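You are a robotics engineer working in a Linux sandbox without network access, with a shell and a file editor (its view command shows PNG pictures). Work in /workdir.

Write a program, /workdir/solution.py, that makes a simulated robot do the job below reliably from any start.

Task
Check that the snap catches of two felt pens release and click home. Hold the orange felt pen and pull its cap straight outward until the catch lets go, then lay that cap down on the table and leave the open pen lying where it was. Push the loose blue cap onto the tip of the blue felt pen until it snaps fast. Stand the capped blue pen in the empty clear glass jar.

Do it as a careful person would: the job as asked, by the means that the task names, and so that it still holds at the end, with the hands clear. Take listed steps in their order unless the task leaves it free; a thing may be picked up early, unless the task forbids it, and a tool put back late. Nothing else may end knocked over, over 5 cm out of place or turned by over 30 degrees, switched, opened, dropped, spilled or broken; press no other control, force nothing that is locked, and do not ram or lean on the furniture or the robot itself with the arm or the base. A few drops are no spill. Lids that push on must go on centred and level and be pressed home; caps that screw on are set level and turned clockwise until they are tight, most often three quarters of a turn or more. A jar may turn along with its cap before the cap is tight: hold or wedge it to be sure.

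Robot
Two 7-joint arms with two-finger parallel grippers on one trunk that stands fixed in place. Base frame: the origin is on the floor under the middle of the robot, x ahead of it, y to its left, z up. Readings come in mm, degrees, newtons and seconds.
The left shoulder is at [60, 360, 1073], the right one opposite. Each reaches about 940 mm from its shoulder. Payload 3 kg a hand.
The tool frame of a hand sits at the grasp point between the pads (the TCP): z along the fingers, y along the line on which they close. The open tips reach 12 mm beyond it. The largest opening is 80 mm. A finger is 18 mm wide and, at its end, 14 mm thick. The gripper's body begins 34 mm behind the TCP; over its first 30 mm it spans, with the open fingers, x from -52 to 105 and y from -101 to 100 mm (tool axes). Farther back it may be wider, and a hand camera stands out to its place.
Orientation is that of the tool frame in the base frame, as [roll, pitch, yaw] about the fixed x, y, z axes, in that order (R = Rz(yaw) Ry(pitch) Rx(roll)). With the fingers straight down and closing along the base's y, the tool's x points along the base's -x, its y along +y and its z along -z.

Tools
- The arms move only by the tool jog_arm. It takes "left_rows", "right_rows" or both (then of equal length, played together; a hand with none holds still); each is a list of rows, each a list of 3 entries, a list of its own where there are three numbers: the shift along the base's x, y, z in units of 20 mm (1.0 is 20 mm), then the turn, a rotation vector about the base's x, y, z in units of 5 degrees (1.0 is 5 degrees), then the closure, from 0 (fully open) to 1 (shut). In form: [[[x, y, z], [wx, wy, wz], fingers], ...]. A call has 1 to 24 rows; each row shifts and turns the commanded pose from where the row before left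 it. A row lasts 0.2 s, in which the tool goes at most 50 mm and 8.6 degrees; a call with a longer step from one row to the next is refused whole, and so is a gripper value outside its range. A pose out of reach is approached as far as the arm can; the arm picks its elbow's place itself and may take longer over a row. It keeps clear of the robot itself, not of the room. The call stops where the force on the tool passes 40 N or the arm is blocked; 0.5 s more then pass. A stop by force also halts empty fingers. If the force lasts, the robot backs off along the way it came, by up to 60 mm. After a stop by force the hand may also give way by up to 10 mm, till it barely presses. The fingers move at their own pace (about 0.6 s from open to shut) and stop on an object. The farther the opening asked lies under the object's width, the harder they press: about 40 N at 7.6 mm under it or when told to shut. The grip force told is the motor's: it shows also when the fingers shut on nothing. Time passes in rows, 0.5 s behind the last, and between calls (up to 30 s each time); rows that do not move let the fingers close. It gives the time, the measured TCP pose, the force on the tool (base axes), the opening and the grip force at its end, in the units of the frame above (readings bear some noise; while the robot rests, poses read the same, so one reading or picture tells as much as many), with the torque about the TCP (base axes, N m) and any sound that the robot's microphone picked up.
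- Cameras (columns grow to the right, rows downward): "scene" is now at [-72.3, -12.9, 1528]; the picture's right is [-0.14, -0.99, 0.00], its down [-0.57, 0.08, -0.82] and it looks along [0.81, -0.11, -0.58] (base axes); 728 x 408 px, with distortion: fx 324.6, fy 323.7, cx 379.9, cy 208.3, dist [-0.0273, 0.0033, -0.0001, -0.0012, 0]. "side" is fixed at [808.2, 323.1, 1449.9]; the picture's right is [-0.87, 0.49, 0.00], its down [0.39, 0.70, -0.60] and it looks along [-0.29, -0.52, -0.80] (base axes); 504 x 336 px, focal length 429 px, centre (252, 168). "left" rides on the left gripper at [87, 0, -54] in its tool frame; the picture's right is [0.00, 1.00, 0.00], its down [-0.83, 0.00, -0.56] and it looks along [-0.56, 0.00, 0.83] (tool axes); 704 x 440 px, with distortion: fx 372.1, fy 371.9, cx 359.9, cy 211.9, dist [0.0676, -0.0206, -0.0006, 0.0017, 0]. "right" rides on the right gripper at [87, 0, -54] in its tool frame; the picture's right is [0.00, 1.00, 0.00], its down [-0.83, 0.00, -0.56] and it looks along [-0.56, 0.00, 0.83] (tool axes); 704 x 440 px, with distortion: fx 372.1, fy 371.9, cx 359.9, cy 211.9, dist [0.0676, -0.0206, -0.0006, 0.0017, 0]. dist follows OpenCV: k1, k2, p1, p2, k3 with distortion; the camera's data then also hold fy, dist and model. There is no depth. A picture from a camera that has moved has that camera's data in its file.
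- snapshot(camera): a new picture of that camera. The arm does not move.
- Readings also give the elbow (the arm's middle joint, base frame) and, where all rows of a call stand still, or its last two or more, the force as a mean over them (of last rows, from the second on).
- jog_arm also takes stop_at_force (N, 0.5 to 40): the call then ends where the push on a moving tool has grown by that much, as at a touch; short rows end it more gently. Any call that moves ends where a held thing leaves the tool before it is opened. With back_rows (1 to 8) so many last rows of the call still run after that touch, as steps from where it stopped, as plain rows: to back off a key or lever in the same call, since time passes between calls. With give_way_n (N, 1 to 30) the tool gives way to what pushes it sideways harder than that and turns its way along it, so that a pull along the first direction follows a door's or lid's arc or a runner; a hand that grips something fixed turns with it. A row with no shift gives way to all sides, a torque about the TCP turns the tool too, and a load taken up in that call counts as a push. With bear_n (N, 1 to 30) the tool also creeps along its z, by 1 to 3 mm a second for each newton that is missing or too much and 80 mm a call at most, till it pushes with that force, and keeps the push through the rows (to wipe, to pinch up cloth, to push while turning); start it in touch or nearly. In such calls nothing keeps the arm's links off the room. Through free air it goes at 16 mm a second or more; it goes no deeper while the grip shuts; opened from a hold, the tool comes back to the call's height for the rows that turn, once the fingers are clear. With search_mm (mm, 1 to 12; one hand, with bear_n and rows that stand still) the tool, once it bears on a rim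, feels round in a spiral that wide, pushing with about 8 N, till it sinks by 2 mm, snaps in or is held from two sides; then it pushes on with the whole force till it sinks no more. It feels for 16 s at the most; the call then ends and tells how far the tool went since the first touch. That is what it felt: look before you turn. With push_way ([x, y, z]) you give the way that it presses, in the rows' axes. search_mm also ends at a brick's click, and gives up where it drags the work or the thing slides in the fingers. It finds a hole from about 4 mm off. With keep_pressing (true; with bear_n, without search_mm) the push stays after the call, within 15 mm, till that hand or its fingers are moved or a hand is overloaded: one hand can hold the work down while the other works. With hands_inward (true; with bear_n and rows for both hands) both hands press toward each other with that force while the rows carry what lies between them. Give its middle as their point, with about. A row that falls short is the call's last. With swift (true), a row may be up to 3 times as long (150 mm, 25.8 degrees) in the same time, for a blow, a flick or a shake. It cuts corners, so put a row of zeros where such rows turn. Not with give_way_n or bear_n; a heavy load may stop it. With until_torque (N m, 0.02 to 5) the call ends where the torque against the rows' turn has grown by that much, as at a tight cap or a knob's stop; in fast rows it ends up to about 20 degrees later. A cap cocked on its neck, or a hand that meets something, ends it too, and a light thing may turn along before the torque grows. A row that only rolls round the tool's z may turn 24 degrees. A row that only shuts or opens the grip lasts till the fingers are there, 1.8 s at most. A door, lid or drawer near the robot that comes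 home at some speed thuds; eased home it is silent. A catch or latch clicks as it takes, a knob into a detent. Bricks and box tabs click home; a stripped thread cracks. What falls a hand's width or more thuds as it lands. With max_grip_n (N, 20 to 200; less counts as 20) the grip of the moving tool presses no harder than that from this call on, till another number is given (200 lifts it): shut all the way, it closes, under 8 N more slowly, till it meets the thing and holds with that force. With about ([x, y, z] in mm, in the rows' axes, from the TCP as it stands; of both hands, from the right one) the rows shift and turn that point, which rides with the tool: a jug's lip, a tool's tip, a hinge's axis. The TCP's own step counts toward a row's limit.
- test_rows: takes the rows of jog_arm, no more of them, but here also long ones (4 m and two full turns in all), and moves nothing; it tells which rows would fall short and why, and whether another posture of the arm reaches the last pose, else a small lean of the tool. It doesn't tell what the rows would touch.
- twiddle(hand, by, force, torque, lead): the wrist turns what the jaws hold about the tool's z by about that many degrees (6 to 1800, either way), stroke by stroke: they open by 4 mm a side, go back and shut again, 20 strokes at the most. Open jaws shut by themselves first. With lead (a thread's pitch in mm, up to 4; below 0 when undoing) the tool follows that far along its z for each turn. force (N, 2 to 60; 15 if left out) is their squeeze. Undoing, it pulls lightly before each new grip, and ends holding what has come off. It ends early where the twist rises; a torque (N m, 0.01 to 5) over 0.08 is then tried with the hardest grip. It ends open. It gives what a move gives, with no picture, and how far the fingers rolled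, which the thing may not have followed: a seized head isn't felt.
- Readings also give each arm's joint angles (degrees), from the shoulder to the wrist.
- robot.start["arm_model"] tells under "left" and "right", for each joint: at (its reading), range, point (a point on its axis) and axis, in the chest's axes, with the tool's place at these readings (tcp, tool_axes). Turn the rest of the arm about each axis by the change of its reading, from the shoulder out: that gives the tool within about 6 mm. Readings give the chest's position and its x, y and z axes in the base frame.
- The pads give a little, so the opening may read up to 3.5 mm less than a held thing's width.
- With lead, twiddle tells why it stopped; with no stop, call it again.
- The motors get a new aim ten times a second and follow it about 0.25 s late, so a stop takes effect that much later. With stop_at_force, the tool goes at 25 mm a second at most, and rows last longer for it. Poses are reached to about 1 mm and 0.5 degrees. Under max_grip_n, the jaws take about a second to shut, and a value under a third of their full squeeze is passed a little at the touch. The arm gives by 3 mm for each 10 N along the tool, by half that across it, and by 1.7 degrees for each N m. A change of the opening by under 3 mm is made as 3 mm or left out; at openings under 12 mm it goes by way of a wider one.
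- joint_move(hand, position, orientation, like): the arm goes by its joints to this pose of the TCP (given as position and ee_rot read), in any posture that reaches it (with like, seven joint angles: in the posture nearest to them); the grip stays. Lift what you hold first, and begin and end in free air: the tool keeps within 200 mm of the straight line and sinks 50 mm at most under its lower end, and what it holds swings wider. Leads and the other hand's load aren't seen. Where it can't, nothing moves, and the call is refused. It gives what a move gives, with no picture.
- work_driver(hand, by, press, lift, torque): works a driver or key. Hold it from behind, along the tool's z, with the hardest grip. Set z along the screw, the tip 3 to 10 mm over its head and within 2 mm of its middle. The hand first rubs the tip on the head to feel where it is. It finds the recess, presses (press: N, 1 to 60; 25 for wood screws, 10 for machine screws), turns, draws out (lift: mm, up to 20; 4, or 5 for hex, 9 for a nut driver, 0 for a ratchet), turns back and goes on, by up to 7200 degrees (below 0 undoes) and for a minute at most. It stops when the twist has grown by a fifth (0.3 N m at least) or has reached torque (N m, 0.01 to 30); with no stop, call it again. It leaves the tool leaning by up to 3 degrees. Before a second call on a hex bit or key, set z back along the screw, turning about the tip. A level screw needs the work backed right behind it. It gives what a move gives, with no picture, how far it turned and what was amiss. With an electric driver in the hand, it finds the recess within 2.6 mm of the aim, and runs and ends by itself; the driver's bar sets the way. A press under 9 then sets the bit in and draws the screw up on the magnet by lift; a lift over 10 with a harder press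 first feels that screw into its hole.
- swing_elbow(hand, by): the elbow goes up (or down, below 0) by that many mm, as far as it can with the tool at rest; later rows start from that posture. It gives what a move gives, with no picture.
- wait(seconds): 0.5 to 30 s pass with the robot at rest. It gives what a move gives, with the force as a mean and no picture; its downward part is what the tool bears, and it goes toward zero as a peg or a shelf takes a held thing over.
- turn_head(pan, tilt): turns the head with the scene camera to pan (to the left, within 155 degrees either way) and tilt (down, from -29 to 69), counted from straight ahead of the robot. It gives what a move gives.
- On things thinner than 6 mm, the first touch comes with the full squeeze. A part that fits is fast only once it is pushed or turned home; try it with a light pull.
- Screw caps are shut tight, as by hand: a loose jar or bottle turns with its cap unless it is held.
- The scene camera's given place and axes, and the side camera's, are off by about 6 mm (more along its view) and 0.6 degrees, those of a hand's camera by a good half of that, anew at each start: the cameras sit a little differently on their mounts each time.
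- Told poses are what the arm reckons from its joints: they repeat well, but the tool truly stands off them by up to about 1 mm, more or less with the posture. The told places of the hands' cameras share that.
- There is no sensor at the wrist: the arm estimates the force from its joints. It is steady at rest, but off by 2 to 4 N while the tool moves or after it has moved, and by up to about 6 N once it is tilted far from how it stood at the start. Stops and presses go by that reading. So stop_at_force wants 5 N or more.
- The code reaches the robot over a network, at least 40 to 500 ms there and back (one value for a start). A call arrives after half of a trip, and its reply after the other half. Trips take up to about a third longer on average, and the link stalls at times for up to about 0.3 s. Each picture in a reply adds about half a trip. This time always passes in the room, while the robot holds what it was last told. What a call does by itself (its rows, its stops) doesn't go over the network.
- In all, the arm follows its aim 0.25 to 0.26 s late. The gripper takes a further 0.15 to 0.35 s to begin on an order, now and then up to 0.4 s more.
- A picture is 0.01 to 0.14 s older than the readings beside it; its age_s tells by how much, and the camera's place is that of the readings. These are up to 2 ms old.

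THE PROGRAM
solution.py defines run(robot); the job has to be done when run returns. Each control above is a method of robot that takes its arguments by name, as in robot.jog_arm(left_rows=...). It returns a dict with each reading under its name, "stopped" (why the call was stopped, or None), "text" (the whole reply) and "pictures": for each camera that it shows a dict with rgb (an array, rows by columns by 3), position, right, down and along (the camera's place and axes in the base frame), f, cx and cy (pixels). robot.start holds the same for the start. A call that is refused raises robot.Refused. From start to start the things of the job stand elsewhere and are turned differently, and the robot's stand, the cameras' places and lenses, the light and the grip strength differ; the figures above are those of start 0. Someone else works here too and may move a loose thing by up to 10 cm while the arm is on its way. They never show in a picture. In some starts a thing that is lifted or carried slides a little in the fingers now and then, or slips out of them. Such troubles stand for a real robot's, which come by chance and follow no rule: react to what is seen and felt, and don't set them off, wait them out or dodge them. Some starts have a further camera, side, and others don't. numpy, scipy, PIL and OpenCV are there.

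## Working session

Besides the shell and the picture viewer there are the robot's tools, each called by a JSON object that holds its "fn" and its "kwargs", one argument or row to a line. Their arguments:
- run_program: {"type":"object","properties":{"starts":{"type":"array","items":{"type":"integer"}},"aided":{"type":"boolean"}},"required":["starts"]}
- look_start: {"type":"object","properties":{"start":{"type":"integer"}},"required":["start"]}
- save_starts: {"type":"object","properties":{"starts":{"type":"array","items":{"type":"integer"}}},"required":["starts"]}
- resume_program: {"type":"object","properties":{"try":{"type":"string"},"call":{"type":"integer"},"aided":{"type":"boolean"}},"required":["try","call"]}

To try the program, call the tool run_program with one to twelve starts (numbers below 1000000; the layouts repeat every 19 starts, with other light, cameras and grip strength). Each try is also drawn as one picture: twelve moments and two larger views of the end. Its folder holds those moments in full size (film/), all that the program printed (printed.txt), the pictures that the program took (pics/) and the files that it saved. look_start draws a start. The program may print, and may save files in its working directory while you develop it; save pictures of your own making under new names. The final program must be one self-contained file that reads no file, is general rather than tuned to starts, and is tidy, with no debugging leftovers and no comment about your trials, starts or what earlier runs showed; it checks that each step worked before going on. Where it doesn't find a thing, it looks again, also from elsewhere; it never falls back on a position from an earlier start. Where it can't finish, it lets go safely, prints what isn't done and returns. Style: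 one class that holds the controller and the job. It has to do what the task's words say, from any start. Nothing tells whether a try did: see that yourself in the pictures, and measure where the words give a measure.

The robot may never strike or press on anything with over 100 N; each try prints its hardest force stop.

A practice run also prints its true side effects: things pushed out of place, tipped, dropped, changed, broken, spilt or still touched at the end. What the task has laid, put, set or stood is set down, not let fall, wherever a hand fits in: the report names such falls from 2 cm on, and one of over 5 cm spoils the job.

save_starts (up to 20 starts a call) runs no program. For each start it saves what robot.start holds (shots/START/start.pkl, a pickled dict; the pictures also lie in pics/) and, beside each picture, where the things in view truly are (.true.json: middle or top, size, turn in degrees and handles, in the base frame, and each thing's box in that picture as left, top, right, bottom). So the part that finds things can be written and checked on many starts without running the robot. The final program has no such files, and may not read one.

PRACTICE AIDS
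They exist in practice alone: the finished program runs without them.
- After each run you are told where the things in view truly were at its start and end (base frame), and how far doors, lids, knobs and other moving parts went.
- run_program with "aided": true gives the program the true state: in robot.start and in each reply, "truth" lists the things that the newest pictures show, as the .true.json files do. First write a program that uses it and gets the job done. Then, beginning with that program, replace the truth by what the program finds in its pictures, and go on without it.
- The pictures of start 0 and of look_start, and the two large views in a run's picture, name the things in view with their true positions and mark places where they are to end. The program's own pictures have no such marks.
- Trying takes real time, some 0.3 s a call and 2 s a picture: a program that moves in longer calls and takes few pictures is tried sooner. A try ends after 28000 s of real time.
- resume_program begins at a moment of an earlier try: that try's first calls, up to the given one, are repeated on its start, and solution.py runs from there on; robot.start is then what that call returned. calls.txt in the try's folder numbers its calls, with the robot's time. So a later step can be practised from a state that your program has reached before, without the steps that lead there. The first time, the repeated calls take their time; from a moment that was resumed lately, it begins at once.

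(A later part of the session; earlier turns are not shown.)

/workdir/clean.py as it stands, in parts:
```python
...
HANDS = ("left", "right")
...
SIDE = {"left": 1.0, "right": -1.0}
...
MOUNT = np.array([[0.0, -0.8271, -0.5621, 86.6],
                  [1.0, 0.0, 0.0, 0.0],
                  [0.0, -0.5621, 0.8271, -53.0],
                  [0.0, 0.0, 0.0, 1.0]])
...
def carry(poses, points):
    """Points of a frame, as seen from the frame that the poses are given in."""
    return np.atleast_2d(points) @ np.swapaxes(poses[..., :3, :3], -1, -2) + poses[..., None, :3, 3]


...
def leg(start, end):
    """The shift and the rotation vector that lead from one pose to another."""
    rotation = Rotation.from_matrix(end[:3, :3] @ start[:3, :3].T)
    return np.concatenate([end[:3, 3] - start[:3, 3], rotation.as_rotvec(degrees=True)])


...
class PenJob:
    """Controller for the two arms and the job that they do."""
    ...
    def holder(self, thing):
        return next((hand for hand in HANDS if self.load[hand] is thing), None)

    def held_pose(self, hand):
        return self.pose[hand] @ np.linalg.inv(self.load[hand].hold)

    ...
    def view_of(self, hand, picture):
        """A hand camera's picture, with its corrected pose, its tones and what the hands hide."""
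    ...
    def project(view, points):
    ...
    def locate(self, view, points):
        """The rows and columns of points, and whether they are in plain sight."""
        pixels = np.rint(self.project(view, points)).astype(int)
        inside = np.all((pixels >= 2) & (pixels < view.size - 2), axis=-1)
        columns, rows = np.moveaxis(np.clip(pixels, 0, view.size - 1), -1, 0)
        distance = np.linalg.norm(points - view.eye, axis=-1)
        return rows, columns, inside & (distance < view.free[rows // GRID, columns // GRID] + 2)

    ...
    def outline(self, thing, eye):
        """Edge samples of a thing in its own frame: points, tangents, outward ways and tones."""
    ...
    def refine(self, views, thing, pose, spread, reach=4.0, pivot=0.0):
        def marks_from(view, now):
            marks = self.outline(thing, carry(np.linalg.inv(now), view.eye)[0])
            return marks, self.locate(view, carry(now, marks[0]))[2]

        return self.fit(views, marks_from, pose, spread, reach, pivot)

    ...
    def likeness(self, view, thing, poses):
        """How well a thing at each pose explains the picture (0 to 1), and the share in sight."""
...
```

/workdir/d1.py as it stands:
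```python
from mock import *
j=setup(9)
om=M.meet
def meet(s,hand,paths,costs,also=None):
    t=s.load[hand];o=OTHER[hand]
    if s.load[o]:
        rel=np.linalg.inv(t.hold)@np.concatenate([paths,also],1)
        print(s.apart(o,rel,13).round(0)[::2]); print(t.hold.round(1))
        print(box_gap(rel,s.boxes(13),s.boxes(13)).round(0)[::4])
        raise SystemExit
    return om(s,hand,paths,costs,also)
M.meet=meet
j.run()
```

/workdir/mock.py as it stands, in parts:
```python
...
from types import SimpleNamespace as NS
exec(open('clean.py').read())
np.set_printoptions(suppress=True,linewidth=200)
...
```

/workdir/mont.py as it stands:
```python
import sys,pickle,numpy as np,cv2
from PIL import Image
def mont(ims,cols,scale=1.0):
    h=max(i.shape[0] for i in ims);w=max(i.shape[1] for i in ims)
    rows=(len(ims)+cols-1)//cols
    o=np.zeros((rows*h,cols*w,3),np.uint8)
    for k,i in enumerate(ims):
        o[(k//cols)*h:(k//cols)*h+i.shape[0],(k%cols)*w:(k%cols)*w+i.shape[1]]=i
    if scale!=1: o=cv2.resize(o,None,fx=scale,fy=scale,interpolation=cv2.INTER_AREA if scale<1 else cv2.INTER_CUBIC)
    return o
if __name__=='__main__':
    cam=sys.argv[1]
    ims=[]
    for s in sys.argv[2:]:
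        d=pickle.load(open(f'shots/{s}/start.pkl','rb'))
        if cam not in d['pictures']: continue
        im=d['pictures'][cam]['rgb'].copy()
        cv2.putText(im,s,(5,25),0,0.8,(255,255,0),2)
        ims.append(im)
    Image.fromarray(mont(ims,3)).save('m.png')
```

View /workdir/runs/007_start9/film.png

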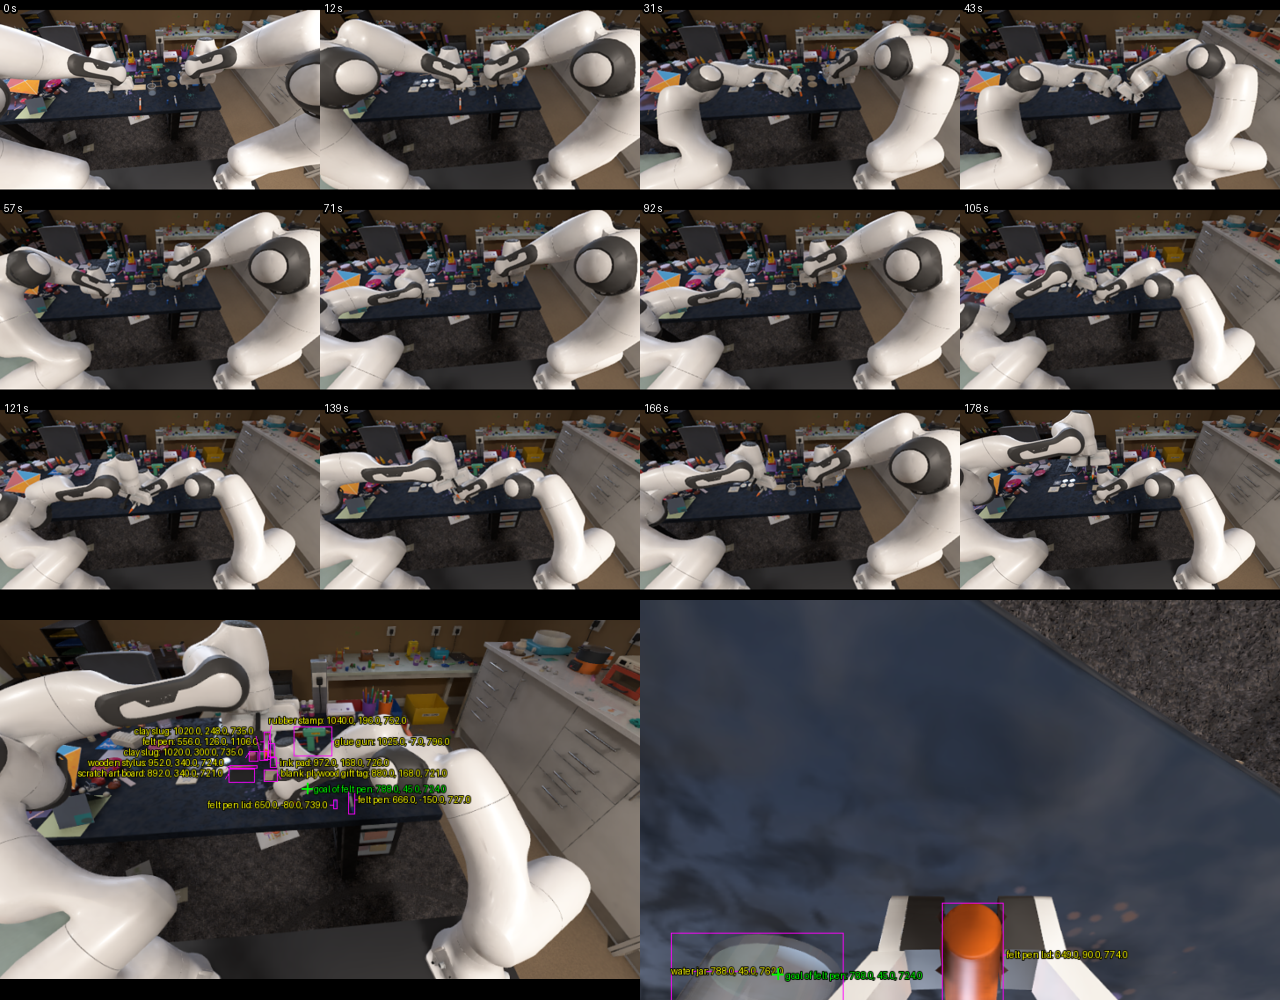

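```bash
cd /workdir; cat > lk.py <<'E'
import pickle,glob,sys,os,numpy as np
from types import SimpleNamespace as NS
from PIL import Image
exec(open('clean.py').read())
np.set_printoptions(suppress=True,linewidth=200)
def load(run,n):
    f=f'{run}/look{n:03d}.pkl'; d=pickle.load(open(f,'rb'))
    j=PenJob.__new__(PenJob); j.__dict__.update(d['state']); j.reading=d['reading']; j.views=[]
    st=pickle.load(open('shots/0/start.pkl','rb'))
    j.shoulder={h:np.array([60,360*SIDE[h],1073.]) for h in HANDS}
    pics=sorted(glob.glob(f'{run}/pics/*_{d["hand"]}.png')); looks=[g for g in sorted(glob.glob(f'{run}/look*.pkl')) if pickle.load(open(g,'rb'))['hand']==d['hand']]
    pic=dict(d['pic']); pic['rgb']=np.array(Image.open(pics[1+looks.index(f)]).convert('RGB'))
    v=j.view_of(d['hand'],pic); v.rgb=pic['rgb']
    return j,v,d
def draw(j,v,thing,pose,im=None,col=(0,255,0),k=1):
    if im is None: im=cv2.resize(v.rgb,None,fx=k,fy=k,interpolation=cv2.INTER_CUBIC)
    m=j.outline(thing,carry(np.linalg.inv(pose),v.eye)[0]); P=carry(pose,m[0]); px=j.project(v,P); seen=j.locate(v,P)[2]
    for p,s in zip(px,seen): cv2.circle(im,tuple(np.rint((p+.5)*k-.5).astype(int).tolist()),1 if k==1 else 2,col if s else (255,0,255),-1)
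    return im
E
cat > d2.py <<'E'
from lk import *
for f in sorted(glob.glob('runs/007_start9/look*.pkl'))[:18]:
    d=pickle.load(open(f,'rb')); h=d['hand']; T=d['state']['pose'][h]
    print(os.path.basename(f),h,T[:3,3].round(1),d['reading'][h+'_position'],[(t['name'][-3:],t['centre'],carry(np.linalg.inv(T),np.array(t['centre']))[0].round(1).tolist()) for t in d['truth'] if 'felt' in t['name'] and np.linalg.norm(np.array(t['centre'])-T[:3,3])<130])
print(d['state']['mount']['left']@np.linalg.inv(MOUNT),d['state']['mount']['right']@np.linalg.inv(MOUNT))
print([t for t in d['truth'] if 'felt' in t['name']])
E
python3 d2.py; ls runs/007_start9/pics | head -40 | tr '\n' ' '
```

```text
look001.pkl left [ 499.7  230.9 1000.9] [499.3, 230.2, 1000.7] []
look002.pkl left [ 499.6  230.8 1000.9] [499.3, 230.2, 1000.7] []
look003.pkl right [ 499.2 -233.4 1016.9] [498.7, -234.1, 1016.0] []
look004.pkl right [ 499.2 -233.4 1016.9] [498.7, -234.1, 1016.0] []
look007.pkl left [559.1 124.  960.7] [559.0, 123.6, 960.8] []
look010.pkl right [ 541.  -119.7  986.7] [540.6, -120.3, 986.6] []
look014.pkl left [677.  149.5 831.3] [677.7, 147.9, 832.6] [('pen', [666.0, 146.0, 727.0], [10.8, -3.0, 104.4]), ('lid', [615.0, 144.0, 728.0], [61.9, -3.4, 103.5])]
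look017.pkl left [674.5 148.9 777.2] [674.3, 148.3, 778.1] [('pen', [666.0, 146.0, 727.0], [8.6, -2.5, 50.2]), ('lid', [615.0, 144.0, 728.0], [59.6, -2.5, 49.2])]
look022.pkl left [675.2 149.8 776.4] [674.7, 149.2, 776.3] [('pen', [666.0, 148.0, 773.0], [9.2, -1.3, 3.4]), ('lid', [615.0, 145.0, 773.0], [60.3, -1.9, 3.5])]
look030.pkl left [694.4 -16.5 840.5] [694.3, -17.3, 840.6] [('pen', [688.0, -21.0, 843.0], [7.0, -4.0, 1.8]), ('lid', [637.0, -27.0, 845.0], [58.4, -4.5, 1.6]), ('lid', [650.0, -80.0, 739.0], [48.6, 52.9, 105.6])]
look031.pkl right [631.6 -74.4 881.2] [630.9, -74.0, 881.7] [('pen', [688.0, -21.0, 843.0], [-63.1, 4.1, 59.2]), ('lid', [637.0, -28.0, 845.0], [-11.6, 2.9, 57.9])]
look037.pkl left [694.3 -17.  839.9] [694.2, -17.8, 840.3] [('pen', [688.0, -22.0, 842.0], [6.9, -3.9, 2.4]), ('lid', [578.0, -35.0, 844.0], [117.7, -3.0, 3.2]), ('lid', [650.0, -80.0, 739.0], [48.4, 53.2, 104.6])]
look038.pkl right [566.7 -38.1 846.9] [565.6, -38.1, 846.3] [('pen', [688.0, -22.0, 842.0], [-122.4, 2.4, 3.2]), ('lid', [578.0, -35.0, 845.0], [-11.6, 0.1, 2.4])]
look041.pkl left [567.2 137.7 968.8] [566.9, 137.0, 968.7] [('pen', [558.0, 136.0, 965.0], [9.2, -1.7, 3.8])]
look044.pkl right [ 552.  -142.4  972.9] [551.1, -143.3, 972.0] [('lid', [564.0, -143.0, 970.0], [-12.0, -0.5, 3.0])]
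look049.pkl right [639.1  83.7 776.4] [638.9, 83.6, 776.7] [('lid', [649.0, 90.0, 773.0], [-11.7, 0.5, 3.4])]
look052.pkl left [568.5 213.9 962.7] [567.9, 213.7, 962.8] [('pen', [561.0, 220.0, 963.0], [9.6, 1.5, -0.3])]
look055.pkl right [ 559.5 -188.7  986.8] [558.8, -189.8, 985.8] [('lid', [571.0, -189.0, 984.0], [-11.5, -0.3, 2.7])]
[[ 1.         -0.         -0.00000046  3.42474746]
 [-0.          1.         -0.00000622  0.66985208]
 [ 0.00000046  0.00000622  1.         -5.69774512]
 [ 0.          0.          0.          1.        ]] [[ 1.         -0.          0.00000026 -2.8993864 ]
 [-0.          1.          0.00000578 -0.93394294]
 [-0.00000026 -0.00000578  1.          1.42246937]
 [ 0.          0.          0.          1.        ]]
[{'name': 'felt pen', 'centre': [561.0, 220.0, 962.0], 'size': [14.0, 14.0, 128.0], 'yaw': -110.0, 'tilt': 92, 'foot_top_z': [952.0, 973.0]}, {'name': 'felt pen', 'centre': [666.0, -150.0, 727.0], 'size': [14.0, 14.0, 128.0], 'yaw': -90.0, 'tilt': 90, 'foot_top_z': [720.0, 734.0]}, {'name': 'felt pen lid', 'centre': [571.0, -189.0, 984.0], 'size': [16.0, 16.0, 39.0], 'yaw': -89.0, 'tilt': 89, 'foot_top_z': [973.0, 995.0]}, {'name': 'felt pen lid', 'centre': [650.0, -80.0, 739.0], 'size': [16.0, 16.0, 39.0], 'yaw': -90.0, 'tilt': 0, 'foot_top_z': [720.0, 759.0]}]
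000_left.json 000_left.png 000_right.json 000_right.png 000_scene.json 000_scene.png 000_side.json 000_side.png 001_left.json 001_left.png 002_left.json 002_left.png 003_right.json 003_right.png 004_right.json 004_right.png 008_left.json 008_left.png 011_right.json 011_right.png 016_left.json 016_left.png 019_left.json 019_left.png 025_left.json 025_left.png 035_left.json 035_left.png 036_right.json 036_right.png 044_left.json 044_left.png 045_right.json 045_right.png 049_left.json 049_left.png 052_right.json 052_right.png 058_right.json 058_right.png 
```

```bash
cd /workdir; python3 mock.py 3 v | uniq | tail -9; sed -i 's/setup(9)/setup(3)/' d1.py; python3 d1.py; python3 mock.py 2 v | uniq | head
```

```text
   right to the blue pen cost 2.1 (min 2.1) [ 738. -200.  834.] z [-0. -0. -1.] x [-1.  0.  0.] d 610 bend 73 q7 13
   right to the blue pen cost 2.1 (min 2.1) [ 738. -200.  779.] z [-0.  0. -1.] x [-1. -0.  0.] d 615 bend 68 q7 13
   right to meet the other cost 10.9 (min 10.9) [756. -13. 851.] z [-0.02  0.91 -0.41] x [-1.   -0.01  0.02] d 646 bend 69 q7 -17
   left to the blue pen cost 7.7 (min 7.7) [703.  51. 872.] z [ 0.18 -0.92 -0.36] x [-0.98 -0.17 -0.04] d 552 bend 59 q7 -21
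   right to the blue cap cost 3.0 (min 3.0) [ 675. -155.  844.] z [ 0.24  0.24 -0.94] x [-0.66 -0.66 -0.34] d 506 bend 53 q7 -35
   right to the blue cap cost 2.5 (min 2.5) [ 689. -141.  792.] z [ 0.24  0.24 -0.94] x [-0.66 -0.66 -0.34] d 531 bend 48 q7 -35
Setback: the left hand found no way to meet the other.
Not done: snapping the blue cap on; standing the blue pen in the jar.
3 l:2 l:2 l:4 r:2 r:12 l:1 r:2 r:2 HANDOVER r:11 l:8 r:3 r:2 sim 161s calls 91 cpu 6s
[[ 10.  -0.  -0.  -0.  -0.  -0.]
 [  9.  -6. -17. -27.  -9. -10.]
 [  2. -17. -22. -31. -17. -11.]
 [ -1. -21. -36. -30. -33. -22.]
 [  1. -20. -36. -25. -27. -10.]
 [  3. -11. -15. -13.  -8.  -2.]
 [  5.  -2.  -0.   1.  16.  30.]
 [ 11.  12.  -1.   2.  19.  29.]
 [ 22.  15.  -1.   1.  22.  33.]
 [ 29.  16.   2.   5.  24.  39.]
 [ 22.  15.  -1.   1.  22.  33.]
 [ 11.  12.  -1.   2.  19.  29.]
 [  5.  -2.  -0.   1.  16.  30.]
 [  3. -11. -15. -13.  -8.  -2.]
 [  1. -20. -36. -25. -27. -10.]
 [ -1. -21. -36. -30. -33. -22.]
 [  2. -17. -22. -31. -17. -11.]
 [  9.  -6. -17. -27.  -9. -10.]]
[[  0.2   0.    1.   -8.1]
 [  0.   -1.    0.    0. ]
 [  1.    0.   -0.2 -10.6]
 [  0.    0.    0.    1. ]]
[[ 10.  -0.  -0.  -0.  -0.  -0.]
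 [  2. -17. -22. -31. -17. -11.]
 [  1. -20. -36. -25. -27. -10.]
 [  5.  -2.  -0.   1.  16.  30.]
 [ 22.  15.  -1.   1.  22.  33.]
 [ 22.  15.  -1.   1.  22.  33.]
 [  5.  -2.  -0.   1.  16.  30.]
 [  1. -20. -36. -25. -27. -10.]
 [  2. -17. -22. -31. -17. -11.]]
   right to the orange pen cost 1.8 (min 1.8) [324. 146. 834.] z [-0.  0. -1.] x [-1.  0.  0.] d 484 bend 72 q7 62
   right to the orange pen cost 1.8 (min 1.8) [324. 146. 779.] z [-0. -0. -1.] x [-1. -0.  0.] d 491 bend 67 q7 62
   right to meet the other cost 3.8 (min 3.8) [339.  38. 856.] z [ 0.39 -0.73 -0.56] x [-0.89 -0.45 -0.02] d 517 bend 111 q7 46
   left to the orange pen cost 2.2 (min 2.2) [305. -39. 892.] z [-0.33  0.68 -0.66] x [0.89 0.45 0.02] d 566 bend 127 q7 -93
Setback: the right hand found no way to a free place.
Setback: the left hand found no way to a free place.
Not done: laying the orange cap down; laying the orange pen back; snapping the blue cap on; standing the blue pen in the jar.
2 r:2 r:2 r:4 l:2 sim 42s calls 19 cpu 7s
```

```bash
cd /workdir; cat > d3.py <<'E'
from lk import *
from mont import mont
ims=[]
for n,name in ((17,'orange pen'),(22,'orange pen'),(31,'orange pen'),(49,'orange cap')):
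    j,v,d=load('runs/007_start9',n); t=j.things[name]; h=j.holder(t)
    p=j.held_pose(h) if h else t.pose
    q,s=j.refine([v],t,p,(4,4,4,1.5,1.5) if h!=d['hand'] else (3,.6,4,.6,5),6,pivot=-30 if 'pen' in name else 20)
    print(n,s,leg(p,q).round(1),j.likeness(v,t,q))
    ims.append(draw(j,v,t,q))
Image.fromarray(mont(ims,2)).save('m.png')
E
python3 d3.py
```

```text
17 0.9130434782608695 [ 0.3 -0.7  1.2 -0.   0.4 -0.1] (np.float64(1.0), np.float64(1.0))
22 0.9333333333333333 [-1.4 -0.1  2.5 -0.   1.  -0. ] (np.float64(0.5362396150063375), np.float64(0.8))
31 0.7083333333333334 [ 5.4  0.3  5.1  0.  -0.2  0.4] (np.float64(0.7593990053449359), np.float64(0.7))
49 0.0 [ 0.  0.  0. -0. -0.  0.] (np.float64(0.22776123881340027), np.float64(1.0))
```

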